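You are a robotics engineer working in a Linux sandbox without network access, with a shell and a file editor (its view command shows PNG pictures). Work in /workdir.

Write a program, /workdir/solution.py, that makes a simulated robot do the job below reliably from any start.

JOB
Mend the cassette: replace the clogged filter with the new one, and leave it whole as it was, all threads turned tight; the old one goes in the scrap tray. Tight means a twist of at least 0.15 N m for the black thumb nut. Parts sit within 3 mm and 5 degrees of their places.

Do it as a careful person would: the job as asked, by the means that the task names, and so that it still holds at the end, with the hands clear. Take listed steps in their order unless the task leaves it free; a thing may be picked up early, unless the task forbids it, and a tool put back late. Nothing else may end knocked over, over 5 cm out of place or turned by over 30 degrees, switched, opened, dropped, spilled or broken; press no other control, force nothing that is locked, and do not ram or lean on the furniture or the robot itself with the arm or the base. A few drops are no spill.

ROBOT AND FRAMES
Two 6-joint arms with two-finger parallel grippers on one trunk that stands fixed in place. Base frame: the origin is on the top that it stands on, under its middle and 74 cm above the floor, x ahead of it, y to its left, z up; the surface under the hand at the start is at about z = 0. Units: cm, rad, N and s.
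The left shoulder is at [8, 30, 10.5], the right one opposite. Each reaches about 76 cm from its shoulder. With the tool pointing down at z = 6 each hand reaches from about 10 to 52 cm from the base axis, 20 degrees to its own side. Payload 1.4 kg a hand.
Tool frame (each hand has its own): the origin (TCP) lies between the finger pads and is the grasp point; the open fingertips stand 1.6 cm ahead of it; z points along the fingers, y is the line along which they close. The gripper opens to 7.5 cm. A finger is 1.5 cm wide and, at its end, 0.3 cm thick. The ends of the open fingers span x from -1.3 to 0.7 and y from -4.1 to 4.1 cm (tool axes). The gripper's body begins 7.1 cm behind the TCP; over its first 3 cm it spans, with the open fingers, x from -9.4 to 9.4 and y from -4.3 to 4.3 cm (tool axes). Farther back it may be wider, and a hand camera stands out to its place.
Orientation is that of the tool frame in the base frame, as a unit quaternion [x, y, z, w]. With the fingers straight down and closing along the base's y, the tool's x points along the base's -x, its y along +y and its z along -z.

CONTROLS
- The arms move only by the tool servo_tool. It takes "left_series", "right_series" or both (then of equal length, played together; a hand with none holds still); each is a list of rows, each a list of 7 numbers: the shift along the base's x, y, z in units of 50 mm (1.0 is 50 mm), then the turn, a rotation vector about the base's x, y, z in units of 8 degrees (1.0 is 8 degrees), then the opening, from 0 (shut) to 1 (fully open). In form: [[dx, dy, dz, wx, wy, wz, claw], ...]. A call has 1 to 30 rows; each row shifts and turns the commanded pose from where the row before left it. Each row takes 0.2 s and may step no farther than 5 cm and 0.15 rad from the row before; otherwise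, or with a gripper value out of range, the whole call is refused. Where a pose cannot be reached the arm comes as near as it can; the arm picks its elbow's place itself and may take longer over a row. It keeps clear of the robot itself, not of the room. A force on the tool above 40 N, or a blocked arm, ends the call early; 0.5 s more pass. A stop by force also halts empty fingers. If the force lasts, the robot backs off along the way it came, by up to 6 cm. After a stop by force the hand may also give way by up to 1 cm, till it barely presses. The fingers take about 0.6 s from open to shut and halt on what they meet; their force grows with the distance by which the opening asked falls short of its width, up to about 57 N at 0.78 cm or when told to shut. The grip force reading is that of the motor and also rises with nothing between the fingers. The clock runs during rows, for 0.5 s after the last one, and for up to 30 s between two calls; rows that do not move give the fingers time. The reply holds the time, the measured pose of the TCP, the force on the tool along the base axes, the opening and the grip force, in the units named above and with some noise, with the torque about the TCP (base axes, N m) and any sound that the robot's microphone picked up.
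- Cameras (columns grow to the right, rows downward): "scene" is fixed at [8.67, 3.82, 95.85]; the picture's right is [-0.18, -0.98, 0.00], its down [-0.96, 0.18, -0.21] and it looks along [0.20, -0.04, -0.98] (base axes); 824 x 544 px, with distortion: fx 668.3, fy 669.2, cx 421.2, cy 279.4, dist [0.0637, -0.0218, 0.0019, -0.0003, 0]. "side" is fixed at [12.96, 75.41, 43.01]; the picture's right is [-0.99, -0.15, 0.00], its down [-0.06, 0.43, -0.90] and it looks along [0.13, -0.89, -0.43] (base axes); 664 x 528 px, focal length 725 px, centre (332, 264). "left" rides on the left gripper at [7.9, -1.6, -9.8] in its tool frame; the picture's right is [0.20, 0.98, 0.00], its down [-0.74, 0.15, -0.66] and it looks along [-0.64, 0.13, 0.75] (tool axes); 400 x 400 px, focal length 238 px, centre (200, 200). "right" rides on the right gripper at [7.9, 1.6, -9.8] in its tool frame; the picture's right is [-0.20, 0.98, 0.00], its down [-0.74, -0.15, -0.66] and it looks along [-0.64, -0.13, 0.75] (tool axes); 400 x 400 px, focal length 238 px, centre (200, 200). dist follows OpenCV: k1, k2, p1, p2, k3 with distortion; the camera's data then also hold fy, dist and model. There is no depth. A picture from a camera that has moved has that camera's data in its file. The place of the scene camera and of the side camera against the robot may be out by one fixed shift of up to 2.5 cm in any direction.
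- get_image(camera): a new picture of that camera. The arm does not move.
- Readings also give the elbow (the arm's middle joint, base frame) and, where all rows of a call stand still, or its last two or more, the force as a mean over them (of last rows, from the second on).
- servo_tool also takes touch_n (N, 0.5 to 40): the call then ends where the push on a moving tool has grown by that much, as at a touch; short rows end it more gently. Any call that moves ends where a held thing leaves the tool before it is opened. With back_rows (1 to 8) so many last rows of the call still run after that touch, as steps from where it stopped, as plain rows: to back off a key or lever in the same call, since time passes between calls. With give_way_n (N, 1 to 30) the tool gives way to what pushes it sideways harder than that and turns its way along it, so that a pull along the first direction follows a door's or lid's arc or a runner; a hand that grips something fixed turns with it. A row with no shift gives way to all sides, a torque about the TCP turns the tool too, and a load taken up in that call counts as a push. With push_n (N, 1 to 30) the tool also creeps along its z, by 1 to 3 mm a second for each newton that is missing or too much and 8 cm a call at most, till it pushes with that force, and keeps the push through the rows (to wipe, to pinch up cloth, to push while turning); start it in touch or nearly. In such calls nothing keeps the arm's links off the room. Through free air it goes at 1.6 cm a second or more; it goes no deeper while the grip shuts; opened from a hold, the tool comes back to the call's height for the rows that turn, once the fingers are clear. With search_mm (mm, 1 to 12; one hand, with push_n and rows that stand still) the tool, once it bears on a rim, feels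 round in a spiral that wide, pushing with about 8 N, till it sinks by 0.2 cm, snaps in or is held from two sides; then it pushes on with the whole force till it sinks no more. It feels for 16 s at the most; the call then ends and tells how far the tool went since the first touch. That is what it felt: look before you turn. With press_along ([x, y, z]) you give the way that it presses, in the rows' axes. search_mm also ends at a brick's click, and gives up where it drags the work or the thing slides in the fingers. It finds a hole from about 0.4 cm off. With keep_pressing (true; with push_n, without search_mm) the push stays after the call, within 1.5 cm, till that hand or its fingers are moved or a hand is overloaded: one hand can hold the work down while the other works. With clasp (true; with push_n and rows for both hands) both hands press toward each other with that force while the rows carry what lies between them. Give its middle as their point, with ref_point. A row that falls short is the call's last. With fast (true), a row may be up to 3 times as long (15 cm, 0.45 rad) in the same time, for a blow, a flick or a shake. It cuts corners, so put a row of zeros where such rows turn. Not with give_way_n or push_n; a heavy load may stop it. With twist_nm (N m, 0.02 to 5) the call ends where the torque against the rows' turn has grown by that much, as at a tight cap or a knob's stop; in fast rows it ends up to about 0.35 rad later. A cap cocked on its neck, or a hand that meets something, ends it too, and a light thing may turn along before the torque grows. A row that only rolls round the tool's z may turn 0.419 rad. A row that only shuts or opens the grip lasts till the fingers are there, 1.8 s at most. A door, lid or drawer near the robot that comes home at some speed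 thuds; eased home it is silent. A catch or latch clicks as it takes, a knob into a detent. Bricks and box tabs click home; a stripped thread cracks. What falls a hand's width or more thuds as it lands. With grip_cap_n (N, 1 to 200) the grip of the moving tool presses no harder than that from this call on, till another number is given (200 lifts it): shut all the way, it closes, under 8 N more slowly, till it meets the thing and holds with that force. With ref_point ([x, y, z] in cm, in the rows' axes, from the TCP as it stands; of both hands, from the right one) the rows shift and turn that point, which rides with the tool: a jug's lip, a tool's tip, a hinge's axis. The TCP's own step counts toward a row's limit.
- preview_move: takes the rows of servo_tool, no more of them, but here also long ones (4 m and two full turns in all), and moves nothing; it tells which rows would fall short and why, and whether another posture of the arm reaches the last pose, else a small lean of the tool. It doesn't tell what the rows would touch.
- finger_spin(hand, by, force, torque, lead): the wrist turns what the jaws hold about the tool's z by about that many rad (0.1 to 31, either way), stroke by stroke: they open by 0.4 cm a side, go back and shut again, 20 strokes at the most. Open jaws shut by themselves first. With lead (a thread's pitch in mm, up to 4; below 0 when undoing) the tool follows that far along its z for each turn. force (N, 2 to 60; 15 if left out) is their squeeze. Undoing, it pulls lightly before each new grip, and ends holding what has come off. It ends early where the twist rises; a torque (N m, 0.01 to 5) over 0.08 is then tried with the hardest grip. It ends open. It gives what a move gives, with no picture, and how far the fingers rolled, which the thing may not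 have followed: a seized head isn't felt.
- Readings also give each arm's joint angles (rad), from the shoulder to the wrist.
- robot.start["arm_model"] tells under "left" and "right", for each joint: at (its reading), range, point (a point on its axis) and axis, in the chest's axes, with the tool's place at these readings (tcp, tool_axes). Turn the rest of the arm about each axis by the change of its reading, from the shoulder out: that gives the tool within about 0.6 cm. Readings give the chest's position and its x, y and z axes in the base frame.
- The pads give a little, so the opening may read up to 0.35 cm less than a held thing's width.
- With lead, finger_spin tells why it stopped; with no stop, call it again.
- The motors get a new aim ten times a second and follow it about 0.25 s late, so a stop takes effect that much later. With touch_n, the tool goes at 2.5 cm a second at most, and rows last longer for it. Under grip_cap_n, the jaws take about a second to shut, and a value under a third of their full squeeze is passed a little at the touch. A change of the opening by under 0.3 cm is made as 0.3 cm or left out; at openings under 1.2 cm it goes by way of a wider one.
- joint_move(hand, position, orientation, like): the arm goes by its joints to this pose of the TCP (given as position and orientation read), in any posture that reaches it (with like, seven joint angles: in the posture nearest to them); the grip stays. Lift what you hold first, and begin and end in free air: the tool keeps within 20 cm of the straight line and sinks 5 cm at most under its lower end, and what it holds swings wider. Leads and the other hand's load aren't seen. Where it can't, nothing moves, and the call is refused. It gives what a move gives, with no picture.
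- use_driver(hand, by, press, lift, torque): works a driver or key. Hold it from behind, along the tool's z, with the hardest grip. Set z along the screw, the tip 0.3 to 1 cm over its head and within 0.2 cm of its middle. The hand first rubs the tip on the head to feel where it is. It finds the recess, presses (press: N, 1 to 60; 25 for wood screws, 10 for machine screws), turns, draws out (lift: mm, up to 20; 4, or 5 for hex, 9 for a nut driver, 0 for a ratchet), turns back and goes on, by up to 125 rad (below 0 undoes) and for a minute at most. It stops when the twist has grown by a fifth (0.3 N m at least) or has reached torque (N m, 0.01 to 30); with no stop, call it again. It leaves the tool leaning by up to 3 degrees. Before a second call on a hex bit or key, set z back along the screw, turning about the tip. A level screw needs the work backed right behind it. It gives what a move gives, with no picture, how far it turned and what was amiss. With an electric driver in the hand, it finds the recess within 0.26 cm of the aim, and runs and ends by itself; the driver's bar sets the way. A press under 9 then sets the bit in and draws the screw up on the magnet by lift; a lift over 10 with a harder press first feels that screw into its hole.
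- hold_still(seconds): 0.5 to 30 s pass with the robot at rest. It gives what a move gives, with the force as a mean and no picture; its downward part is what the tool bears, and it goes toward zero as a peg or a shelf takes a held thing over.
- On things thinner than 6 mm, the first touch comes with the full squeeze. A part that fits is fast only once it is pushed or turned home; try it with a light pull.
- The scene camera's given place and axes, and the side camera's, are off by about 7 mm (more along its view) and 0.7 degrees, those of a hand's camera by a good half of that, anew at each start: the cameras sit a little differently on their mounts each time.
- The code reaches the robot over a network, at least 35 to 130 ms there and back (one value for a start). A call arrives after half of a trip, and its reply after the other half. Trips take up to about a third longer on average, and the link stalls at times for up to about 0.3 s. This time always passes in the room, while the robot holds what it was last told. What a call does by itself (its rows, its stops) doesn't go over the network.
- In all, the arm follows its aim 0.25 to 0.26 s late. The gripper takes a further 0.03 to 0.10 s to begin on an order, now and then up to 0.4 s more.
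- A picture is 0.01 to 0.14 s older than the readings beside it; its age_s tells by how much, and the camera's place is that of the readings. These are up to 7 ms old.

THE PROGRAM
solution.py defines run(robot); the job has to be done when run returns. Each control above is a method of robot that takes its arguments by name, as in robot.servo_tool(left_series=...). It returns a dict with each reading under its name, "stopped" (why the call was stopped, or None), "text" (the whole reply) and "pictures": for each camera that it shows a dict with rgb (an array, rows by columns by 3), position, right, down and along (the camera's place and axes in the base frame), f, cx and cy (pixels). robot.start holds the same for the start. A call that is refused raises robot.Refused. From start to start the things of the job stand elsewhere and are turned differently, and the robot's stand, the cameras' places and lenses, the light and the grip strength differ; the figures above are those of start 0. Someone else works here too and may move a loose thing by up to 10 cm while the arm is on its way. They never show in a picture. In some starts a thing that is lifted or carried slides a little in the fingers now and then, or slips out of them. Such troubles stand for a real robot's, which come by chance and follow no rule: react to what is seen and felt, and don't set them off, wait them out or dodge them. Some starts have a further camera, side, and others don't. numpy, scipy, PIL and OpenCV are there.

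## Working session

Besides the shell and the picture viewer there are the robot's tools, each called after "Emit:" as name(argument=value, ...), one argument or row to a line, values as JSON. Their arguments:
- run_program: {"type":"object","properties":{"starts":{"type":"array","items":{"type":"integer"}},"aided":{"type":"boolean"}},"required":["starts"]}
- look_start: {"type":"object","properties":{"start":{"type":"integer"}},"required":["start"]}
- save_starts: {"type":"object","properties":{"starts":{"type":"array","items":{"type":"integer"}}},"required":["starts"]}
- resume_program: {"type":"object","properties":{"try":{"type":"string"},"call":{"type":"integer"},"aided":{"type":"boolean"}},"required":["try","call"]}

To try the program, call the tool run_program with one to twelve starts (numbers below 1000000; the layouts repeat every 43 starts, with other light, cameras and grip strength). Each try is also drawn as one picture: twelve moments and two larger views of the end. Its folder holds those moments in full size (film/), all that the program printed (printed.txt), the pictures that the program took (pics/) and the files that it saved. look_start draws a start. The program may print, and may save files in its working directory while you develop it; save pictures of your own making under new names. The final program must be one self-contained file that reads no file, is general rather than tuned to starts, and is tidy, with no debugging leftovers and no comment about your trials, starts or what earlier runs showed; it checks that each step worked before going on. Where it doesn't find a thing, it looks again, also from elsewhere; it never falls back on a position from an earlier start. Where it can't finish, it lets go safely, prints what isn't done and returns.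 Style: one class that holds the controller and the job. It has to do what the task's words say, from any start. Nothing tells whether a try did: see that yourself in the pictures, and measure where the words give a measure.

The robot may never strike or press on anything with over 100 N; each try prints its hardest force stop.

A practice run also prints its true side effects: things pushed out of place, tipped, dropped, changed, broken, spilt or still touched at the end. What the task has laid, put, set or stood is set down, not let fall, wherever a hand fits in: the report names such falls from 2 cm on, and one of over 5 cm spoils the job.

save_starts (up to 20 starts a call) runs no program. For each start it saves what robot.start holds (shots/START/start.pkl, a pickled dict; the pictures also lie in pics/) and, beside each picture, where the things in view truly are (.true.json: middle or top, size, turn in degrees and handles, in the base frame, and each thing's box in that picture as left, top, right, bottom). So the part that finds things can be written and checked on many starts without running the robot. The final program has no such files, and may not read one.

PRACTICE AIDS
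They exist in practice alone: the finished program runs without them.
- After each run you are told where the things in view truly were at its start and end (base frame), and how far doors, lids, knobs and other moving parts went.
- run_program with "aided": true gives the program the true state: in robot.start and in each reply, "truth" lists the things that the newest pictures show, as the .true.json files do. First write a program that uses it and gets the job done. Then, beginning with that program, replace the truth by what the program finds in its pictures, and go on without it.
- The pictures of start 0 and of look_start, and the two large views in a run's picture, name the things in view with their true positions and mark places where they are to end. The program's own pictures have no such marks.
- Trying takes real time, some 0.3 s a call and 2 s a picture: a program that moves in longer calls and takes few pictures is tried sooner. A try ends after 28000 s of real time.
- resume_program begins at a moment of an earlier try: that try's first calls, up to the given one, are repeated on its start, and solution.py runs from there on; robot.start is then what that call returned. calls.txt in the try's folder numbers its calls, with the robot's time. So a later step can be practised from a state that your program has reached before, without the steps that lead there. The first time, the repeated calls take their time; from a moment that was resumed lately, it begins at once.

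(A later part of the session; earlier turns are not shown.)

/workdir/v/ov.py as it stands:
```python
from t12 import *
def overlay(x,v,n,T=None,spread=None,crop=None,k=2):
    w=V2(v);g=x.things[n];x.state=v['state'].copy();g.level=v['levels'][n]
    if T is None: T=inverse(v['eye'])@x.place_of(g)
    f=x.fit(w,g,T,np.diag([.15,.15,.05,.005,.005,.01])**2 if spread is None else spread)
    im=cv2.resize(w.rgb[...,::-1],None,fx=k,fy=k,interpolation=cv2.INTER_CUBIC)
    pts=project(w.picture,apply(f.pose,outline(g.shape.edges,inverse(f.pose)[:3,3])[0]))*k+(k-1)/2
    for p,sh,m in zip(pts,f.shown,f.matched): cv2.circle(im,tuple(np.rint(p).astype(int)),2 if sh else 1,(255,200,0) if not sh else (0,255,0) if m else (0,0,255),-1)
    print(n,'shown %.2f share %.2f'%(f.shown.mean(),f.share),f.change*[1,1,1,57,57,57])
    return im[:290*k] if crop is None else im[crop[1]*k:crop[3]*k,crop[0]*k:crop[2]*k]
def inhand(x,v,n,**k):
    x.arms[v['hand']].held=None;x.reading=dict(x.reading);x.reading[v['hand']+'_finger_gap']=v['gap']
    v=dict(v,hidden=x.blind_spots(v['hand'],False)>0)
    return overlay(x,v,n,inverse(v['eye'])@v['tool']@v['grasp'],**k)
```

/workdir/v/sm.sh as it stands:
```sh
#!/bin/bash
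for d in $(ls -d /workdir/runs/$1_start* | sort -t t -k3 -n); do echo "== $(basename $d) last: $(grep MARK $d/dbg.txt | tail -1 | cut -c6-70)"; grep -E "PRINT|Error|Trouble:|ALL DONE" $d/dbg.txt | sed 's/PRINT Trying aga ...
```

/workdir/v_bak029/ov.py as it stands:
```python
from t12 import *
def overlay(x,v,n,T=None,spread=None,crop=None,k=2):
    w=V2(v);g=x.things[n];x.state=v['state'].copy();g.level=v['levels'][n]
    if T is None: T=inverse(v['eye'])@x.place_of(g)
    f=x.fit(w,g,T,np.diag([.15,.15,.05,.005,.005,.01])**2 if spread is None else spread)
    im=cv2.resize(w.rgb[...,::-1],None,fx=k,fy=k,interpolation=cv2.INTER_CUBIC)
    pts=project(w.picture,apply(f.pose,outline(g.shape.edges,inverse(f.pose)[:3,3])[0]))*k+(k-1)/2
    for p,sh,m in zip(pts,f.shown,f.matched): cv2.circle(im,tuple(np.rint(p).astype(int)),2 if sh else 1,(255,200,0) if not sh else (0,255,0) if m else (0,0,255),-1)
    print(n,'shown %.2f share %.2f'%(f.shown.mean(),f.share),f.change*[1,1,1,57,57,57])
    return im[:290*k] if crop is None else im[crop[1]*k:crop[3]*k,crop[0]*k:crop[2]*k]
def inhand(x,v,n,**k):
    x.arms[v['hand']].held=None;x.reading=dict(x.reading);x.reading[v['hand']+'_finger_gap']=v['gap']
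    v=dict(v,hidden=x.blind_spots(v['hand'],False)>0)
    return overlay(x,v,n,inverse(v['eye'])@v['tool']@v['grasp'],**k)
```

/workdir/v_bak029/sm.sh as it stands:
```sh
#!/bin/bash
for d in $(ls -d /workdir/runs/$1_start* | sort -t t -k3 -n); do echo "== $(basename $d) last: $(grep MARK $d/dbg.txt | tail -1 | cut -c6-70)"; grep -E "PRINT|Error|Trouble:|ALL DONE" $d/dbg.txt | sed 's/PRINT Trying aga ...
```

Emit:
run_program(
  starts=[7,18,23,19,39,5,16,37,3,8,27,33],
  aided=true,
)

```text
start 7: the program ran to its end; ended at 1214 s after 617 calls; force stops 0; side effects: none; picture: runs/033_start7/film.png
truly, at the start (base frame, cm): cassette frame middle [41.6, -1.2, 2.8], turned -117.0 degrees; carbon pad middle [41.6, -1.2, 0.7], turned -117.0 degrees; new filter middle [20.1, -1.0, 0.8], turned 172.0 degrees; dust screen middle [41.6, -1.2, 3.1], turned -117.0 degrees; grille middle [41.6, -1.2, 3.9], turned -117.0 degrees; black thumb nut middle [46.1, 7.7, 5.0], turned -117.0 degrees; black thumb nut middle [37.1, -10.2, 5.0], turned -117.0 degrees; clogged filter middle [41.6, -1.2, 1.9], turned -117.0 degrees; scrap tray top [36.2, -29.6, 0.4], turned -129.0 degrees; battery lid middle [38.7, 29.2, 1.7], turned -90.0 degrees; scrap tray middle [36.2, -29.6, 1.4], turned -129.0 degrees; black battery middle [31.9, 31.4, 1.5], turned -90.0 degrees; black battery middle [31.9, 27.0, 1.5], turned -90.0 degrees; parts board middle [32.9, 34.2, 0.8], turned -90.0 degrees; circuit board middle [35.9, 39.3, 2.1], turned -92.0 degrees; infrared window middle [25.3, 29.2, 1.4], turned -87.0 degrees
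truly, at the end (base frame, cm): cassette frame middle [34.5, -2.3, 2.8], turned -91.0 degrees; carbon pad middle [34.6, -2.3, 0.7], turned -91.0 degrees; new filter middle [34.6, -2.2, 1.9], turned -91.0 degrees; dust screen middle [34.6, -2.2, 3.1], turned -91.0 degrees; grille middle [34.6, -2.3, 3.9], turned -91.0 degrees; black thumb nut middle [34.7, 7.7, 5.0], turned -151.0 degrees; black thumb nut middle [21.2, -50.7, 0.7], turned 176.0 degrees; clogged filter middle [36.1, -29.5, 1.2], turned 141.0 degrees; scrap tray top [36.2, -29.6, 0.4], turned -129.0 degrees; key mat middle [26.1, 39.4, 1.2], turned -90.0 degrees; infrared window middle [25.3, 29.2, 1.4], turned -87.0 degrees; black battery middle [31.9, 31.4, 1.5], turned -90.0 degrees; parts board middle [32.9, 34.2, 0.8], turned -90.0 degrees; circuit board middle [35.9, 39.3, 2.1], turned -92.0 degrees; black battery middle [31.9, 27.0, 1.5], turned -90.0 degrees; battery lid middle [38.7, 29.2, 1.7], turned -90.0 degrees

start 18: the program ran to its end; ended at 1365 s after 692 calls; force stops 0; side effects: none; picture: runs/033_start18/film.png
truly, at the start (base frame, cm): cassette frame middle [27.7, -1.0, 2.8], turned -69.0 degrees; new filter middle [15.8, 23.7, 0.8], turned -85.0 degrees; dust screen middle [27.7, -1.0, 3.1], turned -69.0 degrees; grille middle [27.7, -1.0, 3.9], turned -69.0 degrees; black thumb nut middle [24.1, 8.3, 5.0], turned -69.0 degrees; black thumb nut middle [31.4, -10.3, 5.0], turned -69.0 degrees; scrap tray top [28.5, -20.7, 0.4], turned -94.0 degrees; battery lid middle [28.7, 39.2, 1.7], turned -90.0 degrees; scrap tray middle [28.5, -20.7, 1.4], turned -94.0 degrees; black battery middle [21.9, 37.0, 1.5], turned -90.0 degrees; black battery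 middle [21.9, 41.4, 1.5], turned -90.0 degrees; parts board middle [22.9, 44.2, 0.8], turned -90.0 degrees; filter cassette leaflet middle [54.0, 8.1, 13.3], turned -89.0 degrees; circuit board middle [25.9, 49.3, 2.1], turned -92.0 degrees; infrared window middle [15.3, 39.2, 1.4], turned -87.0 degrees; remote control leaflet middle [48.3, 61.0, 13.3], turned -90.0 degrees
truly, at the end (base frame, cm): cassette frame middle [27.6, -1.3, 2.8], turned -76.0 degrees; carbon pad middle [27.6, -1.3, 0.7], turned -76.0 degrees; new filter middle [27.6, -1.3, 1.9], turned -76.0 degrees; dust screen middle [27.6, -1.3, 3.1], turned -76.0 degrees; grille middle [27.7, -1.3, 3.9], turned -76.0 degrees; black thumb nut middle [25.3, 8.4, 5.0], turned -144.0 degrees; black thumb nut middle [30.0, -11.0, 5.0], turned 150.0 degrees; clogged filter middle [28.6, -20.7, 1.2], turned 176.0 degrees; scrap tray top [28.5, -20.7, 0.4], turned -94.0 degrees; battery lid middle [28.7, 39.2, 1.7], turned -90.0 degrees; black battery middle [21.9, 37.0, 1.5], turned -90.0 degrees; black battery middle [21.9, 41.4, 1.5], turned -90.0 degrees; parts board middle [22.9, 44.2, 0.8], turned -90.0 degrees; infrared window middle [15.3, 39.2, 1.4], turned -87.0 degrees; circuit board middle [25.9, 49.3, 2.1], turned -92.0 degrees; key mat middle [16.1, 49.4, 1.2], turned -90.0 degrees

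start 23: the program ran to its end; ended at 686 s after 347 calls; force stops 0; side effects: none; picture: runs/033_start23/film.png
truly, at the start (base frame, cm): cassette frame middle [27.7, -28.3, 2.8], turned -85.0 degrees; carbon pad middle [27.7, -28.3, 0.7], turned -85.0 degrees; new filter middle [13.2, -10.9, 0.8], turned 146.0 degrees; dust screen middle [27.7, -28.3, 3.1], turned -85.0 degrees; grille middle [27.7, -28.3, 3.9], turned -85.0 degrees; black thumb nut middle [26.9, -18.4, 5.0], turned -85.0 degrees; black thumb nut middle [28.6, -38.3, 5.0], turned -85.0 degrees; clogged filter middle [27.7, -28.3, 1.9], turned -85.0 degrees; scrap tray top [34.5, -57.5, 0.4], turned -118.0 degrees; circuit board middle [35.9, 19.3, 2.1], turned -92.0 degrees; remote control leaflet middle [58.3, 31.0, 13.3], turned -90.0 degrees; front shell middle [32.4, 43.3, 2.2], turned -89.0 degrees; parts board middle [32.9, 14.2, 0.8], turned -90.0 degrees; filter cassette leaflet middle [61.8, -27.6, 13.3], turned -94.0 degrees; parts board middle [32.9, 47.8, 0.8], turned -90.0 degrees; black battery middle [31.9, 7.0, 1.5], turned -90.0 degrees
truly, at the end (base frame, cm): cassette frame middle [25.8, -9.1, 2.8], turned -81.0 degrees; carbon pad middle [25.8, -9.1, 0.7], turned -81.0 degrees; new filter middle [13.2, -10.9, 0.8], turned 146.0 degrees; dust screen middle [25.9, -29.8, 0.4], turned -34.0 degrees; grille middle [37.0, -14.8, 0.4], turned -82.0 degrees; black thumb nut middle [17.2, 9.5, 0.7], turned -173.0 degrees; black thumb nut middle [19.3, -48.7, 0.7], turned -137.0 degrees; clogged filter middle [25.8, -9.1, 1.9], turned -81.0 degrees; scrap tray top [34.5, -57.5, 0.4], turned -118.0 degrees; front shell middle [32.4, 43.3, 2.2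], turned -89.0 degrees; scrap tray middle [34.5, -57.5, 1.4], turned -118.0 degrees; parts board middle [32.9, 47.8, 0.8], turned -90.0 degrees; key mat middle [26.1, 19.4, 1.2], turned -90.0 degrees; circuit board middle [35.9, 19.3, 2.1], turned -92.0 degrees; parts board middle [32.9, 14.2, 0.8], turned -90.0 degrees; black battery middle [31.9, 11.4, 1.5], turned -90.0 degrees

start 19: the program ran to its end; ended at 1369 s after 702 calls; force stops 0; side effects: none; picture: runs/033_start19/film.png
truly, at the start (base frame, cm): cassette frame middle [42.1, -11.9, 2.8], turned -68.0 degrees; carbon pad middle [42.1, -11.9, 0.7], turned -68.0 degrees; new filter middle [17.5, 11.2, 0.8], turned -55.0 degrees; dust screen middle [42.1, -11.9, 3.1], turned -68.0 degrees; grille middle [42.1, -11.9, 3.9], turned -68.0 degrees; black thumb nut middle [38.3, -2.6, 5.0], turned -68.0 degrees; black thumb nut middle [45.9, -21.1, 5.0], turned -68.0 degrees; clogged filter middle [42.1, -11.9, 1.9], turned -68.0 degrees; scrap tray top [23.6, -22.6, 0.4], turned -157.0 degrees; battery lid middle [38.7, 29.2, 1.7], turned -90.0 degrees; black battery middle [31.9, 31.4, 1.5], turned -90.0 degrees; black battery middle [31.9, 27.0, 1.5], turned -90.0 degrees; parts board middle [32.9, 34.2, 0.8], turned -90.0 degrees; circuit board middle [35.9, 39.3, 2.1], turned -92.0 degrees; infrared window middle [25.3, 29.2, 1.4], turned -87.0 degrees; key mat middle [26.1, 39.4, 1.2], turned -90.0 degrees
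truly, at the end (base frame, cm): cassette frame middle [41.7, -11.9, 2.8], turned -69.0 degrees; carbon pad middle [41.7, -11.9, 0.7], turned -69.0 degrees; new filter middle [41.7, -11.9, 1.9], turned -69.0 degrees; dust screen middle [41.7, -11.9, 3.1], turned -69.0 degrees; grille middle [41.7, -11.9, 3.9], turned -69.0 degrees; black thumb nut middle [38.1, -2.6, 5.0], turned 142.0 degrees; black thumb nut middle [45.3, -21.2, 5.0], turned -164.0 degrees; clogged filter middle [23.5, -22.8, 1.2], turned 114.0 degrees; scrap tray top [23.6, -22.6, 0.4], turned -157.0 degrees; key mat middle [26.1, 39.4, 1.2], turned -90.0 degrees; black battery middle [31.9, 31.4, 1.5], turned -90.0 degrees; infrared window middle [25.3, 29.2, 1.4], turned -87.0 degrees; parts board middle [32.9, 34.2, 0.8], turned -90.0 degrees; circuit board middle [35.9, 39.3, 2.1], turned -92.0 degrees; black battery middle [31.9, 27.0, 1.5], turned -90.0 degrees; battery lid middle [38.7, 29.2, 1.7], turned -90.0 degrees

start 39: the program ran to its end; ended at 493 s after 272 calls; force stops 0; side effects: fc nut1 is still touched; picture: runs/033_start39/film.png
truly, at the start (base frame, cm): cassette frame middle [33.4, -8.6, 2.8], turned -77.0 degrees; carbon pad middle [33.4, -8.6, 0.7], turned -77.0 degrees; new filter middle [16.7, 13.1, 0.8], turned -22.0 degrees; dust screen middle [33.4, -8.6, 3.1], turned -77.0 degrees; grille middle [33.4, -8.6, 3.9], turned -77.0 degrees; black thumb nut middle [31.1, 1.1, 5.0], turned -77.0 degrees; black thumb nut middle [35.7, -18.3, 5.0], turned -77.0 degrees; clogged filter middle [33.4, -8.6, 1.9], turned -77.0 degrees; scrap tray top [40.6, -35.7, 0.4], turned -64.0 degrees; battery lid middle [38.7, 29.2, 1.7], turned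 -90.0 degrees; scrap tray middle [40.6, -35.7, 1.4], turned -64.0 degrees; black battery middle [31.9, 31.4, 1.5], turned -90.0 degrees; black battery middle [31.9, 27.0, 1.5], turned -90.0 degrees; parts board middle [32.9, 34.2, 0.8], turned -90.0 degrees; circuit board middle [35.9, 39.3, 2.1], turned -92.0 degrees; infrared window middle [25.3, 29.2, 1.4], turned -87.0 degrees
truly, at the end (base frame, cm): cassette frame middle [28.6, -1.5, 2.8], turned -94.0 degrees; carbon pad middle [28.6, -1.5, 0.7], turned -94.0 degrees; new filter middle [16.7, 13.1, 0.8], turned -22.0 degrees; dust screen middle [28.6, -1.5, 3.1], turned -94.0 degrees; grille middle [28.6, -1.5, 3.9], turned -94.0 degrees; black thumb nut middle [29.2, 8.5, 5.0], turned -94.0 degrees; black thumb nut middle [27.9, -11.5, 5.0], turned -95.0 degrees; clogged filter middle [28.6, -1.5, 1.9], turned -94.0 degrees; black battery middle [31.9, 27.0, 1.5], turned -90.0 degrees; battery lid middle [38.7, 29.2, 1.7], turned -90.0 degrees; filter cassette leaflet middle [57.0, 0.4, 13.3], turned -71.0 degrees; scrap tray middle [40.6, -35.7, 1.4], turned -64.0 degrees; parts board middle [32.9, 34.2, 0.8], turned -90.0 degrees; key mat middle [26.1, 39.4, 1.2], turned -90.0 degrees; circuit board middle [35.9, 39.3, 2.1], turned -92.0 degrees

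start 5: the program ran to its end; ended at 1372 s after 709 calls; force stops 0; side effects: none; picture: runs/033_start5/film.png
truly, at the start (base frame, cm): cassette frame middle [18.9, -1.2, 2.8], turned -51.0 degrees; new filter middle [20.4, 20.5, 0.8], turned -151.0 degrees; dust screen middle [18.9, -1.2, 3.1], turned -51.0 degrees; grille middle [18.9, -1.2, 3.9], turned -51.0 degrees; black thumb nut middle [12.6, 6.6, 5.0], turned -51.0 degrees; black thumb nut middle [25.2, -9.0, 5.0], turned -51.0 degrees; scrap tray top [38.5, 5.1, 0.4], turned -8.0 degrees; battery lid middle [38.7, 39.2, 1.7], turned -90.0 degrees; black battery middle [31.9, 37.0, 1.5], turned -90.0 degrees; black battery middle [31.9, 41.4, 1.5], turned -90.0 degrees; parts board middle [32.9, 44.2, 0.8], turned -90.0 degrees; infrared window middle [25.3, 39.2, 1.4], turned -87.0 degrees; circuit board middle [35.9, 49.3, 2.1], turned -92.0 degrees; key mat middle [26.1, 49.4, 1.2], turned -90.0 degrees; scrap tray middle [38.5, 5.1, 1.4], turned -8.0 degrees; filter cassette leaflet middle [63.0, 3.8, 13.3], turned -99.0 degrees
truly, at the end (base frame, cm): cassette frame middle [18.9, -1.2, 2.8], turned -51.0 degrees; carbon pad middle [18.9, -1.2, 0.7], turned -51.0 degrees; new filter middle [18.9, -1.2, 1.9], turned 129.0 degrees; dust screen middle [19.0, -1.2, 3.1], turned -51.0 degrees; grille middle [18.9, -1.2, 3.9], turned -51.0 degrees; black thumb nut middle [12.6, 6.5, 5.0], turned -145.0 degrees; black thumb nut middle [25.2, -9.0, 5.0], turned 145.0 degrees; clogged filter middle [38.2, 5.2, 1.2], turned -98.0 degrees; scrap tray top [38.5, 5.1, 0.4], turned -8.0 degrees; infrared window middle [25.3, 39.2, 1.4], turned -87.0 degrees; black battery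 middle [31.9, 37.0, 1.5], turned -90.0 degrees; black battery middle [31.9, 41.4, 1.5], turned -90.0 degrees; parts board middle [32.9, 44.2, 0.8], turned -90.0 degrees; key mat middle [26.1, 49.4, 1.2], turned -90.0 degrees; battery lid middle [38.7, 39.2, 1.7], turned -90.0 degrees; circuit board middle [35.9, 49.3, 2.1], turned -92.0 degrees

start 16: the program ran to its end; ended at 1423 s after 738 calls; force stops 0; side effects: none; picture: runs/033_start16/film.png
truly, at the start (base frame, cm): cassette frame middle [15.5, 4.8, 2.8], turned -99.0 degrees; new filter middle [33.4, 2.0, 0.8], turned -90.0 degrees; dust screen middle [15.5, 4.8, 3.1], turned -99.0 degrees; grille middle [15.5, 4.8, 3.9], turned -99.0 degrees; black thumb nut middle [17.1, 14.7, 5.0], turned -99.0 degrees; black thumb nut middle [13.9, -5.0, 5.0], turned -99.0 degrees; scrap tray top [23.4, -20.0, 0.4], turned -83.0 degrees; battery lid middle [33.7, 39.2, 1.7], turned -90.0 degrees; black battery middle [26.9, 41.4, 1.5], turned -90.0 degrees; scrap tray middle [23.4, -20.0, 1.4], turned -83.0 degrees; parts board middle [27.9, 44.2, 0.8], turned -90.0 degrees; circuit board middle [30.9, 49.3, 2.1], turned -92.0 degrees; infrared window middle [20.3, 39.2, 1.4], turned -87.0 degrees; filter cassette leaflet middle [56.6, -0.7, 13.3], turned -105.0 degrees; remote control leaflet middle [53.3, 61.0, 13.3], turned -90.0 degrees
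truly, at the end (base frame, cm): cassette frame middle [15.5, 4.9, 2.8], turned -99.0 degrees; new filter middle [15.5, 4.8, 1.9], turned -99.0 degrees; dust screen middle [15.5, 4.8, 3.1], turned -99.0 degrees; grille middle [15.5, 4.8, 3.9], turned -99.0 degrees; black thumb nut middle [17.0, 14.7, 5.0], turned 163.0 degrees; black thumb nut middle [14.0, -5.0, 5.0], turned 106.0 degrees; clogged filter middle [24.8, -19.8, 1.2], turned -173.0 degrees; scrap tray top [23.4, -20.0, 0.4], turned -83.0 degrees; black battery middle [26.9, 37.0, 1.5], turned -90.0 degrees; parts board middle [27.9, 44.2, 0.8], turned -90.0 degrees; circuit board middle [30.9, 49.3, 2.1], turned -92.0 degrees; scrap tray middle [23.4, -20.0, 1.4], turned -83.0 degrees; remote control leaflet middle [53.3, 61.0, 13.3], turned -90.0 degrees

start 37: the program ran to its end; ended at 1503 s after 757 calls; force stops 0; side effects: none; picture: runs/033_start37/film.png
truly, at the start (base frame, cm): cassette frame middle [28.3, -4.8, 2.8], turned -108.0 degrees; carbon pad middle [28.3, -4.8, 0.7], turned -108.0 degrees; new filter middle [24.8, 18.7, 0.8], turned 6.0 degrees; dust screen middle [28.3, -4.8, 3.1], turned -108.0 degrees; grille middle [28.3, -4.8, 3.9], turned -108.0 degrees; black thumb nut middle [31.4, 4.7, 5.0], turned -108.0 degrees; black thumb nut middle [25.2, -14.3, 5.0], turned -108.0 degrees; clogged filter middle [28.3, -4.8, 1.9], turned -108.0 degrees; scrap tray top [36.7, -28.2, 0.4], turned -77.0 degrees; battery lid middle [38.7, 29.2, 1.7], turned -90.0 degrees; scrap tray middle [36.7, -28.2, 1.4], turned -77.0 degrees; black battery middle [31.9, 31.4, 1.5], turned -90.0 degrees; black battery middle [31.9, 27.0, 1.5], turned -90.0 degrees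; parts board middle [32.9, 34.2, 0.8], turned -90.0 degrees; circuit board middle [35.9, 39.3, 2.1], turned -92.0 degrees; infrared window middle [25.3, 29.2, 1.4], turned -87.0 degrees
truly, at the end (base frame, cm): cassette frame middle [28.1, -4.7, 2.8], turned -109.0 degrees; carbon pad middle [28.2, -4.7, 0.7], turned -110.0 degrees; new filter middle [28.2, -4.7, 1.9], turned -109.0 degrees; dust screen middle [28.2, -4.7, 3.1], turned -109.0 degrees; grille middle [28.2, -4.7, 3.9], turned -109.0 degrees; black thumb nut middle [31.5, 4.8, 5.0], turned 151.0 degrees; black thumb nut middle [24.8, -14.1, 5.0], turned 54.0 degrees; clogged filter middle [37.2, -28.1, 1.2], turned -168.0 degrees; scrap tray top [36.7, -28.2, 0.4], turned -77.0 degrees; key mat middle [26.1, 39.4, 1.2], turned -90.0 degrees; black battery middle [31.9, 31.4, 1.5], turned -90.0 degrees; infrared window middle [25.3, 29.2, 1.4], turned -87.0 degrees; parts board middle [32.9, 34.2, 0.8], turned -90.0 degrees; circuit board middle [35.9, 39.3, 2.1], turned -92.0 degrees; black battery middle [31.9, 27.0, 1.5], turned -90.0 degrees; scrap tray middle [36.7, -28.2, 1.4], turned -77.0 degrees

start 3: the program ran to its end; ended at 1395 s after 703 calls; force stops 0; side effects: none; picture: runs/033_start3/film.png
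truly, at the start (base frame, cm): cassette frame middle [26.8, -4.4, 2.8], turned -156.0 degrees; carbon pad middle [26.8, -4.4, 0.7], turned -156.0 degrees; new filter middle [27.4, 19.7, 0.8], turned -53.0 degrees; dust screen middle [26.8, -4.4, 3.1], turned -156.0 degrees; grille middle [26.8, -4.4, 3.9], turned -156.0 degrees; black thumb nut middle [35.9, -0.3, 5.0], turned -156.0 degrees; black thumb nut middle [17.7, -8.6, 5.0], turned -156.0 degrees; clogged filter middle [26.8, -4.4, 1.9], turned -156.0 degrees; scrap tray top [25.2, -25.1, 0.4], turned -56.0 degrees; battery lid middle [38.7, 39.2, 1.7], turned -90.0 degrees; black battery middle [31.9, 37.0, 1.5], turned -90.0 degrees; black battery middle [31.9, 41.4, 1.5], turned -90.0 degrees; scrap tray middle [25.2, -25.1, 1.4], turned -56.0 degrees; parts board middle [32.9, 44.2, 0.8], turned -90.0 degrees; infrared window middle [25.3, 39.2, 1.4], turned -87.0 degrees; circuit board middle [35.9, 49.3, 2.1], turned -92.0 degrees
truly, at the end (base frame, cm): cassette frame middle [26.8, -4.2, 2.8], turned -155.0 degrees; carbon pad middle [26.9, -4.2, 0.7], turned -155.0 degrees; new filter middle [26.9, -4.2, 1.9], turned -155.0 degrees; dust screen middle [26.8, -4.2, 3.1], turned -155.0 degrees; grille middle [26.8, -4.2, 3.9], turned -155.0 degrees; black thumb nut middle [35.9, 0.1, 5.0], turned 83.0 degrees; black thumb nut middle [17.8, -8.4, 5.0], turned 47.0 degrees; clogged filter middle [24.8, -24.9, 1.2], turned -146.0 degrees; scrap tray top [25.2, -25.1, 0.4], turned -56.0 degrees; infrared window middle [25.3, 39.2, 1.4], turned -87.0 degrees; black battery middle [31.9, 37.0, 1.5], turned -90.0 degrees; black battery middle [31.9, 41.4, 1.5], turned -90.0 degrees; scrap tray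 middle [25.2, -25.1, 1.4], turned -56.0 degrees; parts board middle [32.9, 44.2, 0.8], turned -90.0 degrees; key mat middle [26.1, 49.4, 1.2], turned -90.0 degrees; battery lid middle [38.7, 39.2, 1.7], turned -90.0 degrees

start 8: the program ran to its end; ended at 1429 s after 707 calls; force stops 0; side effects: none; picture: runs/033_start8/film.png
truly, at the start (base frame, cm): cassette frame middle [39.7, 3.9, 2.8], turned -109.0 degrees; carbon pad middle [39.7, 3.9, 0.7], turned -109.0 degrees; new filter middle [20.7, -6.4, 0.8], turned -13.0 degrees; dust screen middle [39.7, 3.9, 3.1], turned -109.0 degrees; grille middle [39.7, 3.9, 3.9], turned -109.0 degrees; black thumb nut middle [42.9, 13.3, 5.0], turned -109.0 degrees; black thumb nut middle [36.5, -5.6, 5.0], turned -109.0 degrees; clogged filter middle [39.7, 3.9, 1.9], turned -109.0 degrees; scrap tray top [33.1, -25.4, 0.4], turned -81.0 degrees; scrap tray middle [33.1, -25.4, 1.4], turned -81.0 degrees; battery lid middle [38.7, 39.2, 1.7], turned -90.0 degrees; black battery middle [31.9, 37.0, 1.5], turned -90.0 degrees; black battery middle [31.9, 41.4, 1.5], turned -90.0 degrees; parts board middle [32.9, 44.2, 0.8], turned -90.0 degrees; infrared window middle [25.3, 39.2, 1.4], turned -87.0 degrees; circuit board middle [35.9, 49.3, 2.1], turned -92.0 degrees
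truly, at the end (base frame, cm): cassette frame middle [39.3, 3.7, 2.8], turned -110.0 degrees; carbon pad middle [39.3, 3.7, 0.7], turned -110.0 degrees; new filter middle [39.3, 3.7, 1.9], turned -110.0 degrees; dust screen middle [39.3, 3.8, 3.1], turned -110.0 degrees; grille middle [39.3, 3.7, 3.9], turned -110.0 degrees; black thumb nut middle [42.7, 13.1, 5.0], turned -145.0 degrees; black thumb nut middle [35.8, -5.7, 5.0], turned 155.0 degrees; clogged filter middle [33.2, -25.2, 1.2], turned -171.0 degrees; scrap tray top [33.1, -25.4, 0.4], turned -81.0 degrees; infrared window middle [25.3, 39.2, 1.4], turned -87.0 degrees; black battery middle [31.9, 37.0, 1.5], turned -90.0 degrees; black battery middle [31.9, 41.4, 1.5], turned -90.0 degrees; parts board middle [32.9, 44.2, 0.8], turned -90.0 degrees; key mat middle [26.1, 49.4, 1.2], turned -90.0 degrees; scrap tray middle [33.1, -25.4, 1.4], turned -81.0 degrees; battery lid middle [38.7, 39.2, 1.7], turned -90.0 degrees

start 27: the program ran to its end; ended at 684 s after 359 calls; force stops 0; side effects: fc screen is still touched; fc grille is still touched; picture: runs/033_start27/film.png
truly, at the start (base frame, cm): cassette frame middle [39.5, -5.4, 2.8], turned -126.0 degrees; carbon pad middle [39.5, -5.4, 0.7], turned -126.0 degrees; new filter middle [19.5, 18.8, 0.8], turned 114.0 degrees; dust screen middle [39.5, -5.4, 3.1], turned -126.0 degrees; grille middle [39.5, -5.4, 3.9], turned -126.0 degrees; black thumb nut middle [45.3, 2.7, 5.0], turned -126.0 degrees; black thumb nut middle [33.6, -13.5, 5.0], turned -126.0 degrees; clogged filter middle [39.5, -5.4, 1.9], turned -126.0 degrees; scrap tray top [31.2, -28.0, 0.4], turned -111.0 degrees; battery lid middle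 [38.7, 39.2, 1.7], turned -90.0 degrees; scrap tray middle [31.2, -28.0, 1.4], turned -111.0 degrees; black battery middle [31.9, 37.0, 1.5], turned -90.0 degrees; black battery middle [31.9, 41.4, 1.5], turned -90.0 degrees; parts board middle [32.9, 44.2, 0.8], turned -90.0 degrees; infrared window middle [25.3, 39.2, 1.4], turned -87.0 degrees; circuit board middle [35.9, 49.3, 2.1], turned -92.0 degrees
truly, at the end (base frame, cm): cassette frame middle [28.4, -1.8, 2.8], turned -104.0 degrees; carbon pad middle [28.4, -1.9, 0.7], turned -104.0 degrees; new filter middle [19.5, 18.8, 0.8], turned 114.0 degrees; dust screen middle [16.9, -5.9, 6.7], turned -104.0 degrees; grille middle [16.9, -5.9, 7.5], turned -103.0 degrees; black thumb nut middle [25.9, 29.2, 0.7], turned 174.0 degrees; black thumb nut middle [25.0, -36.8, 0.7], turned -170.0 degrees; clogged filter middle [28.4, -1.8, 1.9], turned -104.0 degrees; scrap tray top [31.2, -28.0, 0.4], turned -111.0 degrees; infrared window middle [25.3, 39.2, 1.4], turned -87.0 degrees; black battery middle [31.9, 37.0, 1.5], turned -90.0 degrees; black battery middle [31.9, 41.4, 1.5], turned -90.0 degrees; key mat middle [26.1, 49.4, 1.2], turned -90.0 degrees; parts board middle [32.9, 44.2, 0.8], turned -90.0 degrees; battery lid middle [38.7, 39.2, 1.7], turned -90.0 degrees; circuit board middle [35.9, 49.3, 2.1], turned -92.0 degrees

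start 33: the program ran to its end; ended at 1492 s after 719 calls; force stops 0; side effects: none; picture: runs/033_start33/film.png
truly, at the start (base frame, cm): cassette frame middle [29.3, -1.6, 2.8], turned -97.0 degrees; carbon pad middle [29.3, -1.6, 0.7], turned -97.0 degrees; new filter middle [27.1, 22.7, 0.8], turned 14.0 degrees; dust screen middle [29.3, -1.6, 3.1], turned -97.0 degrees; grille middle [29.3, -1.6, 3.9], turned -97.0 degrees; black thumb nut middle [30.6, 8.4, 5.0], turned -97.0 degrees; black thumb nut middle [28.0, -11.5, 5.0], turned -97.0 degrees; clogged filter middle [29.3, -1.6, 1.9], turned -97.0 degrees; scrap tray top [29.8, -24.7, 0.4], turned -112.0 degrees; battery lid middle [33.7, 34.2, 1.7], turned -90.0 degrees; scrap tray middle [29.8, -24.7, 1.4], turned -112.0 degrees; black battery middle [26.9, 32.0, 1.5], turned -90.0 degrees; black battery middle [26.9, 36.4, 1.5], turned -90.0 degrees; parts board middle [27.9, 39.2, 0.8], turned -90.0 degrees; circuit board middle [30.9, 44.3, 2.1], turned -92.0 degrees; infrared window middle [20.3, 34.2, 1.4], turned -87.0 degrees
truly, at the end (base frame, cm): cassette frame middle [29.3, -1.3, 2.8], turned -104.0 degrees; carbon pad middle [29.3, -1.3, 0.7], turned -104.0 degrees; new filter middle [29.3, -1.3, 1.9], turned -104.0 degrees; dust screen middle [29.3, -1.3, 3.1], turned -104.0 degrees; grille middle [29.3, -1.3, 3.9], turned -104.0 degrees; black thumb nut middle [31.7, 8.4, 5.0], turned -165.0 degrees; black thumb nut middle [26.8, -11.0, 5.0], turned 142.0 degrees; clogged filter middle [29.9, -24.8, 1.2], turned 158.0 degrees; scrap tray top [29.8, -24.7, 0.4], turned -112.0 degrees; black battery middle [26.9, 36.4, 1.5], turned -90.0 degrees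; parts board middle [27.9, 39.2, 0.8], turned -90.0 degrees; infrared window middle [20.3, 34.2, 1.4], turned -87.0 degrees; black battery middle [26.9, 32.0, 1.5], turned -90.0 degrees; key mat middle [21.1, 44.4, 1.2], turned -90.0 degrees; circuit board middle [30.9, 44.3, 2.1], turned -92.0 degrees; battery lid middle [33.7, 34.2, 1.7], turned -90.0 degrees
```

```bash
cd /workdir/v && ./sm.sh 033 200 12; grep -H '!!' ../runs/033*/dbg.txt | grep -v "torque grew" | cut -c1-260 | head -30
```

```text
== 033_start3 last: put the cassette back in its place call 702 t 1390.20 cpu 26.90 2
      1 ALL DONE
== 033_start5 last: put the cassette back in its place call 708 t 1366.90 cpu 24.83 2
      2 the right hand did not get its grip.
      1 ALL DONE
== 033_start7 last: tighten the left nut call 599 t 1180.00 cpu 27.86 22:52:15
      1 the left nut did not go home.
      1 the right hand did not get its grip.
      1 the right nut was not where it had been.
      4 there is no room to put the right nut down.
      1 <run_path>.Trouble: there is no room to put the right nut down
== 033_start8 last: put the cassette back in its place call 706 t 1423.90 cpu 25.19 2
      1 ALL DONE
== 033_start16 last: put the cassette back in its place call 737 t 1418.80 cpu 27.23 2
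      1 the screen slipped out of the right hand.
      1 the right hand did not get its grip.
      1 the right nut was not where it had been.
      1 ALL DONE
== 033_start18 last: put the cassette back in its place call 691 t 1359.60 cpu 27.19 2
      1 something is in the way of the right hand.
      1 the left nut was not where it had been.
      1 ALL DONE
== 033_start19 last: put the cassette back in its place call 701 t 1363.00 cpu 29.86 2
      1 ALL DONE
== 033_start23 last: take off the screen call 333 t 658.80 cpu 19.88 22:42:07
      6 there is no room to put the clogged filter down.
      1 <run_path>.Trouble: there is no room to put the clogged filter down
== 033_start27 last: take off the right nut call 269 t 535.60 cpu 15.93 22:40:21
      1 the grille slipped out of the right hand.
      5 something is under the grille.
      1 <run_path>.Trouble: something is under the grille
== 033_start33 last: put the cassette back in its place call 718 t 1487.10 cpu 26.18 2
      2 the left nut did not go home.
      1 ALL DONE
== 033_start37 last: put the cassette back in its place call 756 t 1498.60 cpu 30.45 2
      3 the right nut did not go home.
      1 ALL DONE
== 033_start39 last: bring the cassette between the hands call 110 t 206.00 cpu 15.09 
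      2 the grille was not where it had been.
      4 the left hand did not get its grip.
      1 <run_path>.Trouble: the left hand did not get its grip
../runs/033_start16/dbg.txt:   !! 395 770.10 {'stopped': 'stopped in row 5 (right hand): the held thing left the tool; the commanded pose is now the measured one'}
../runs/033_start18/dbg.txt:   !! 339 665.50 {'right hand out of reach, approached as far as the arm can': 'row 1 (row 1: the arm would meet the other arm; short by 0.6 cm and 0.017 rad)'}
../runs/033_start18/dbg.txt:   !! 340 666.20 {'right hand out of reach, approached as far as the arm can': 'row 1 (row 1: the arm would meet the other arm; short by 1.3 cm and 0.035 rad)'}
../runs/033_start18/dbg.txt:   !! 341 667.20 {'the left upper arm leant on something, up to 9 N': ''}
../runs/033_start18/dbg.txt:   !! 350 679.30 {'the left upper arm leant on something, up to 5 N': ''}
../runs/033_start18/dbg.txt:   !! 357 694.00 {'right hand out of reach, approached as far as the arm can': 'row 1 (row 1: the arm would meet the other arm; short by 0.6 cm and 0.017 rad)'}
../runs/033_start18/dbg.txt:   !! 358 694.80 {'right hand out of reach, approached as far as the arm can': 'row 1 (row 1: the arm would meet the other arm; short by 1.1 cm and 0.035 rad)'}
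../runs/033_start18/dbg.txt:   !! 359 695.60 {'right hand out of reach, approached as far as the arm can': 'row 1 (row 1: the arm would meet the other arm; short by 1.2 cm and 0.035 rad)'}
../runs/033_start18/dbg.txt:   !! 360 696.40 {'right hand out of reach, approached as far as the arm can': 'row 1 (row 1: the arm would meet the other arm; short by 1.2 cm and 0.035 rad)'}
../runs/033_start19/dbg.txt:   !! 559 1065.70 {'left hand out of reach, approached as far as the arm can': "row 1 (row 1: the arm can't take that pose from this posture; short by 0.0 cm and 0.07 rad)"}
../runs/033_start27/dbg.txt:   !! 281 559.20 {'stopped': 'stopped in row 5 (right hand): the held thing left the tool; the commanded pose is now the measured one'}
../runs/033_start8/dbg.txt:   !! 678 1371.20 {'right hand out of reach, approached as far as the arm can': "row 1 (row 1: the arm can't take that pose from this posture; short by 0.0 cm and 0.07 rad)"}
```

```bash
cd /workdir/runs && awk '/MARK bring/{f=1} f' 033_start39/dbg.txt | cut -c1-170 | head -90
```

```text
MARK bring the cassette between the hands call 110 t 206.00 cpu 15.09 22:31:08
unscrew left @ 110 206.00
 clamp right @ 110 206.00
     learn 43 shown 0.54 share 0.97 u 0 [-0.01  0.02  0.    0.06  0.02 -0.01]
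  recognise view grille -> 0.01
  grasp right [ 27.23 -12.88   6.15 150.12] 2.60 10 @ 114 215.60
   settle right [ 27.23 -12.88   7.65 150.12] 0.20 -> 0.14
   descend right [ 27.23 -12.88   6.15 150.12] 0.40 -> 0.09
   settle right [ 27.23 -12.88   6.15 150.12] 0.15 -> 0.05
    learn 44 shown 0.81 share 0.98 u 0 [ 0.    0.   -0.03 -0.03  0.02  0.  ]
 recognise view grille -> 3.26
PRINT Trying again: the grille was not where it had been.
find grille @ 127 238.20
 locate left grille 1 @ 127 238.20
     learn 45 shown 1.00 share 0.96 u 0 [-0.08  0.01  0.01 -0.08  0.07 -0.03]
  recognise view grille -> 0.07
work_place  -> [27.    1.   -1.84]
shift_cassette [27.    1.   -1.84] @ 130 244.20
    learn 46 shown 0.73 share 0.97 u 0 [ 0.   -0.   -0.02 -0.08 -0.04 -0.  ]
 recognise view grille -> 3.29
PRINT Trying again: the grille was not where it had been.
unscrew left @ 134 255.10
 clamp right @ 134 255.10
     learn 47 shown 0.56 share 0.97 u 2 [ 0.04  0.04  0.05  0.08  0.05 -0.12]
  recognise view grille -> 0.04
  grasp right [ 27.23 -12.91   6.15 150.07] 2.60 10 @ 137 260.50
   settle right [ 27.23 -12.91   7.65 150.07] 0.20 -> 0.17
   descend right [ 27.23 -12.91   6.15 150.07] 0.40 -> 0.11
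   settle right [ 27.23 -12.91   6.15 150.07] 0.15 -> 0.07
    learn 48 shown 0.66 share 0.96 u 21 [-0.46 -0.95 -0.07 -0.04  0.17  0.58]
 recognise view grille -> 0.84
    learn 49 shown 0.61 share 0.94 u 8 [ 0.09  0.06  0.08  0.19 -0.1   0.05]
 recognise view grille -> 0.03
 grasp left [ 27.87   7.43   6.15 174.21] 2.60 200 @ 150 283.30
  settle left [ 27.87   7.43   7.65 174.21] 0.20 -> 0.11
  descend left [ 27.87   7.43   6.15 174.21] 0.40 -> 1.05
PRINT Trying again: the left hand did not get its grip.
unscrew left @ 162 301.00
 clamp right @ 162 301.00
     learn 50 shown 0.55 share 0.97 u 4 [ 0.42  0.7  -0.03  0.06 -0.06 -0.78]
  recognise view grille -> 0.44
  grasp right [ 26.99 -12.75   6.15 144.92] 2.60 10 @ 166 307.50
   settle right [ 26.99 -12.75   7.65 144.92] 0.20 -> 0.14
   descend right [ 26.99 -12.75   6.15 144.92] 0.40 -> -0.06
   settle right [ 26.99 -12.75   6.15 144.92] 0.15 -> 0.08
    learn 51 shown 0.59 share 0.94 u 4 [-0.17 -0.33  0.05  0.1  -0.06  0.55]
 recognise view grille -> 0.39
 grasp left [ 27.9    7.38   6.15 174.19] 2.60 200 @ 175 325.00
  settle left [ 27.9    7.38   7.65 174.19] 0.20 -> 0.16
  descend left [ 27.9    7.38   6.15 174.19] 0.40 -> 1.01
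PRINT Trying again: the left hand did not get its grip.
unscrew left @ 191 352.00
 clamp right @ 191 352.00
     learn 52 shown 0.55 share 0.97 u 1 [ 0.1   0.21  0.    0.02  0.02 -0.5 ]
  recognise view grille -> 0.21
  grasp right [ 26.9  -12.65   6.15 150.93] 2.60 10 @ 195 358.60
   settle right [ 26.9  -12.65   7.65 150.93] 0.20 -> 0.10
   descend right [ 26.9  -12.65   6.15 150.93] 0.40 -> 0.10
   settle right [ 26.9  -12.65   6.15 150.93] 0.15 -> 0.04
    learn 53 shown 0.59 share 0.94 u 1 [-0.11 -0.15 -0.01 -0.04  0.03  0.46]
 recognise view grille -> 0.21
 grasp left [ 27.91   7.4    6.15 174.23] 2.60 200 @ 204 375.30
  settle left [ 27.91   7.4    7.65 174.23] 0.20 -> 0.07
  descend left [ 27.91   7.4    6.15 174.23] 0.40 -> 1.02
PRINT Trying again: the left hand did not get its grip.
unscrew left @ 220 402.30
 clamp right @ 220 402.30
     learn 54 shown 0.54 share 0.97 u 1 [ 0.1   0.08  0.01  0.05 -0.03 -0.44]
  recognise view grille -> 0.15
  grasp right [ 26.86 -12.65   6.15 151.01] 2.60 10 @ 224 408.80
   settle right [ 26.86 -12.65   7.65 151.01] 0.20 -> 0.06
   descend right [ 26.86 -12.65   6.15 151.01] 0.40 -> -0.05
   settle right [ 26.86 -12.65   6.15 151.01] 0.15 -> 0.12
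    learn 55 shown 0.59 share 0.94 u 1 [-0.05 -0.13 -0.02 -0.02  0.04  0.13]
 recognise view grille -> 0.13
 grasp left [ 27.91   7.36   6.15 174.17] 2.60 200 @ 233 425.80
  settle left [ 27.91   7.36   7.65 174.17] 0.20 -> 0.14
  descend left [ 27.91   7.36   6.15 174.17] 0.40 -> 1.03
PRINT Trying again: the left hand did not get its grip.
unscrew left @ 248 450.70
 clamp right @ 248 450.70
     learn 56 shown 0.55 share 0.97 u 1 [ 0.06  0.17 -0.02  0.01 -0.03 -0.43]
  recognise view grille -> 0.20
  grasp right [ 26.86 -12.65   6.15 145.26] 2.60 10 @ 252 457.20
   settle right [ 26.86 -12.65   7.65 145.26] 0.20 -> 0.12
   descend right [ 26.86 -12.65   6.15 145.26] 0.40 -> 0.01
   settle right [ 26.86 -12.65   6.15 145.26] 0.15 -> 0.06
    learn 57 shown 0.59 share 0.95 u 1 [-0.01 -0.07  0.03  0.04 -0.06  0.37]
 recognise view grille -> 0.13
 grasp left [ 27.97   7.33   6.15 174.21] 2.60 200 @ 261 474.40
```

```bash
cd /workdir/runs && awk '/MARK tighten the left/{f=1} f' 033_start7/dbg.txt | cut -c1-170 | head -50; grep -n -A1 "take off the right nut" 033_start7/dbg.txt | head; grep "truth" 033_start7/dbg.txt | sed -n 4p
```

```text
MARK tighten the left nut call 599 t 1180.00 cpu 27.86 22:52:15
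screw_on right @ 599 1180.00
 start_nut right @ 599 1180.00
  take right nut .. .. @ 599 1180.00
      learn 110 shown 1.00 share 1.00 u 0 [ 0.03  0.14 -0.01  0.04 -0.    0.01]
   recognise view right nut -> 0.12
   grasp right [  22.87  -46.81    1.55 -177.71] 2.60 20 @ 603 1190.50
    settle right [  22.87  -46.81    3.05 -177.71] 0.20 -> 0.17
    descend right [  22.87  -46.81    1.85 -177.71] 0.40 -> 0.04
    settle right [  22.87  -46.81    1.85 -177.71] 0.15 -> 0.05
    descend right [  22.87  -46.81    1.3  -177.71] -> 0.33
PRINT Trying again: the right hand did not get its grip.
screw_on right @ 614 1211.60
 start_nut right @ 614 1211.60
  take right nut .. .. @ 614 1211.60
      learn 111 shown 1.00 share 1.00 u 0 [ 0.   -0.   -0.    0.02 -0.   -0.  ]
   recognise view right nut -> 5.54
PRINT Trying again: the right nut was not where it had been.
screw_on right @ 617 1214.00
 start_nut right @ 617 1214.00
  take right nut .. .. @ 617 1214.00
   park right nut @ 617 1214.00
    parking_place grille -> [24.   -3.    0.   90.54]
    parking_place grille -> [ 33.    16.     0.   174.54]
    parking_place right nut .. .. 1.20 .. -> None
PRINT Trying again: there is no room to put the right nut down.
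screw_on right @ 617 1214.00
 start_nut right @ 617 1214.00
  take right nut .. .. @ 617 1214.00
   park right nut @ 617 1214.00
    parking_place grille -> [24.   -3.    0.   90.54]
    parking_place grille -> [ 33.    16.     0.   174.54]
    parking_place right nut .. .. 1.20 .. -> None
PRINT Trying again: there is no room to put the right nut down.
screw_on right @ 617 1214.00
 start_nut right @ 617 1214.00
  take right nut .. .. @ 617 1214.00
   park right nut @ 617 1214.00
    parking_place grille -> [24.   -3.    0.   90.54]
    parking_place grille -> [ 33.    16.     0.   174.54]
    parking_place right nut .. .. 1.20 .. -> None
PRINT Trying again: there is no room to put the right nut down.
screw_on right @ 617 1214.00
 start_nut right @ 617 1214.00
  take right nut .. .. @ 617 1214.00
   park right nut @ 617 1214.00
    parking_place grille -> [24.   -3.    0.   90.54]
    parking_place grille -> [ 33.    16.     0.   174.54]
    parking_place right nut .. .. 1.20 .. -> None
PRINT Trying again: there is no room to put the right nut down.
120:MARK take off the right nut call 284 t 548.80 cpu 17.34 22:40:30
121-park grille @ 284 548.80
    truth [('casse', 34.6, -2.3, 2.8, -86.0, 0), ('dust ', 34.7, -2.3, 3.1, -86.0, 0), ('grill', 34.7, -2.3, 3.9, -86.0, 0), ('black', 26.4, 6.6, 0.7, -178.0, 0), ('black', 24.8, -46.5, 0.7, 176.0, 0), ('new f', 20.1, -1.0, 0.8, 172.0, 0), ('clogg', 34.7, -2.4, 1.9, -86.0, 0), ('filte', 64.9, -12.1, 13.3, -96.0, 0)]
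```

```bash
cd /workdir/v && cat t17.py; sed -n 1,200p ../runs/033_start39/dbg.txt | awk '/MARK bring/{exit} 1' | cut -c1-200; python3 t17.py grille 033_start39:43 033_start39:44 033_start39:45 033_start39:46 033_start39:47 033_start39:48 033_start39:49 033_start39:51
```

```text
from ov import *
ims=[]
for run,i in [a.split(':')[:2] for a in sys.argv[2:]]:
    x=job(int(run.split('start')[1])%43);V=views(run);v=V[int(i)]
    for h in HANDS: x.arms[h].camera=np.eye(4) if 0 else x.arms[h].camera
    ims.append(cv2.resize(overlay(x,v,sys.argv[1]),None,fx=.6,fy=.6,interpolation=cv2.INTER_AREA))
while len(ims)%3: ims.append(0*ims[0])
cv2.imwrite('/workdir/v/a.png',np.vstack([np.hstack(ims[i:i+3]) for i in range(0,len(ims),3)]))
search grille .. @ 0 0.00
 locate right grille 1 @ 20 31.70
     learn 9 shown 1.00 share 0.99 u 4 [ 0.1  -0.43  0.25  2.99  3.15 -0.56]
  recognise view grille -> 2.32
locate right grille 3 @ 22 35.20
    learn 10 shown 1.00 share 0.99 u 7 [-0.04  0.02  0.14  0.06  0.1   0.03]
 recognise view grille -> 0.39
    learn 11 shown 1.00 share 0.96 u 8 [ 0.07  0.08  0.16  0.1  -0.12  0.06]
 recognise view grille -> 0.59
    learn 12 shown 1.00 share 0.98 u 4 [ 0.04  0.04  0.08  0.14 -0.17  0.04]
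 recognise view grille -> 0.20
locate left grille 3 @ 28 44.30
    learn 13 shown 0.94 share 0.84 u 16 [ 5.54  0.82  0.75  2.12 -2.45 -0.6 ]
 recognise view grille -> 1.59
    learn 14 shown 1.00 share 0.98 u 2 [-0.   -0.   -0.13 -0.09  1.43  0.  ]
 recognise view grille -> 3.00
    learn 15 shown 1.00 share 0.96 u 2 [ 0.14  0.06 -0.02  0.04  0.06 -0.12]
 recognise view grille -> 0.17
search new filter .. @ 68 110.70
 locate left new filter 1 @ 68 110.70
     learn 32 shown 1.00 share 1.00 u 1 [-0.07 -0.24 -0.13  0.15  0.23 -0.13]
  recognise view new filter -> 0.29
search tray .. @ 71 117.90
 locate right tray 1 @ 71 117.90
     learn 33 shown 0.93 share 0.98 u 1 [ 0.36 -0.36 -0.18 -0.88 -0.07  0.23]
  recognise view tray -> 0.50
    truth [('casse', 33.4, -8.6, 2.8, -77.0, 0), ('dust ', 33.4, -8.6, 3.1, -77.0, 0), ('grill', 33.4, -8.6, 3.9, -77.0, 0), ('black', 31.1, 1.1, 5.0, -77.0, 0), ('black', 35.7, -18.3, 5.0, -77.0, 0),
MARK find the cassette, the new filter and the tray call 74 t 127.60 cpu 11.24 22:29:30
find grille @ 74 127.60
 locate right grille 1 @ 74 127.60
     learn 34 shown 0.96 share 0.98 u 1 [-0.    0.   -0.06 -0.06 -0.08 -0.  ]
  recognise view grille -> 3.25
work_place  -> [28.   -3.   -1.64]
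shift_cassette [28.   -3.   -1.64] @ 76 133.20
    learn 35 shown 0.90 share 0.98 u 1 [ 0.01  0.02  0.03 -0.08 -0.07 -0.02]
 recognise view grille -> 0.03
 grasp right [ 32.64 -10.13   3.8  -77.18] 5.60 40 @ 79 136.10
  settle right [ 32.64 -10.13   5.3  -77.18] 0.20 -> 0.10
  descend right [ 32.64 -10.13   3.8  -77.18] 0.40 -> -0.09
  settle right [ 32.64 -10.13   3.8  -77.18] 0.15 -> 0.08
 descend right [ 28.04  -2.98   3.7  -93.82] -> 0.01
 find grille right @ 92 160.50
  locate right grille 1 @ 92 160.50
      learn 36 shown 1.00 share 0.98 u 1 [-0.07 -0.07  0.02 -0.    0.13  0.13]
   recognise view grille -> 0.09
locate left grille 3 @ 94 162.10
    learn 37 shown 0.96 share 0.98 u 0 [0.   0.   0.02 0.07 0.06 0.  ]
 recognise view grille -> 3.33
    learn 38 shown 1.00 share 0.96 u 1 [ 0.05  0.02  0.02  0.02 -0.05  0.07]
 recognise view grille -> 0.04
    learn 39 shown 0.93 share 0.98 u 3 [ 0.03  0.05 -0.02 -0.01 -0.08  0.1 ]
 recognise view grille -> 0.05
locate right grille 3 @ 102 183.70
    learn 40 shown 0.96 share 0.98 u 0 [ 0.    0.    0.01 -0.03  0.08 -0.  ]
 recognise view grille -> 3.28
    learn 41 shown 1.00 share 0.96 u 1 [ 0.02 -0.05  0.01  0.03 -0.01 -0.05]
 recognise view grille -> 0.06
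    learn 42 shown 0.82 share 0.99 u 1 [-0.04 -0.01  0.    0.11  0.01 -0.  ]
 recognise view grille -> 0.02
    truth [('casse', 28.6, -1.4, 2.8, -93.0, 0), ('dust ', 28.6, -1.4, 3.1, -93.0, 0), ('grill', 28.6, -1.4, 3.9, -93.0, 0), ('black', 29.2, 8.6, 5.0, -93.0, 0), ('black', 28.0, -11.4, 5.0, -93.0, 0),
grille shown 0.54 share 0.97 [-0.01  0.02 -0.    0.07  0.02 -0.01]
grille shown 0.67 share 0.60 [-0.41 -0.03 -0.03 -0.06  0.06  0.78]
grille shown 1.00 share 0.96 [-0.08  0.01  0.01 -0.11  0.08 -0.02]
grille shown 0.85 share 0.40 [ 0.45 -0.2  -0.01 -0.02 -0.02 -0.59]
grille shown 0.56 share 0.97 [ 0.04  0.04  0.05  0.09 -0.   -0.16]
grille shown 0.62 share 0.12 [ 0.11 -0.01  0.03  0.03 -0.12 -0.15]
grille shown 0.61 share 0.95 [ 0.09  0.06  0.08  0.22 -0.11  0.08]
grille shown 0.59 share 0.94 [-0.17 -0.33  0.05  0.11 -0.09  0.52]
```

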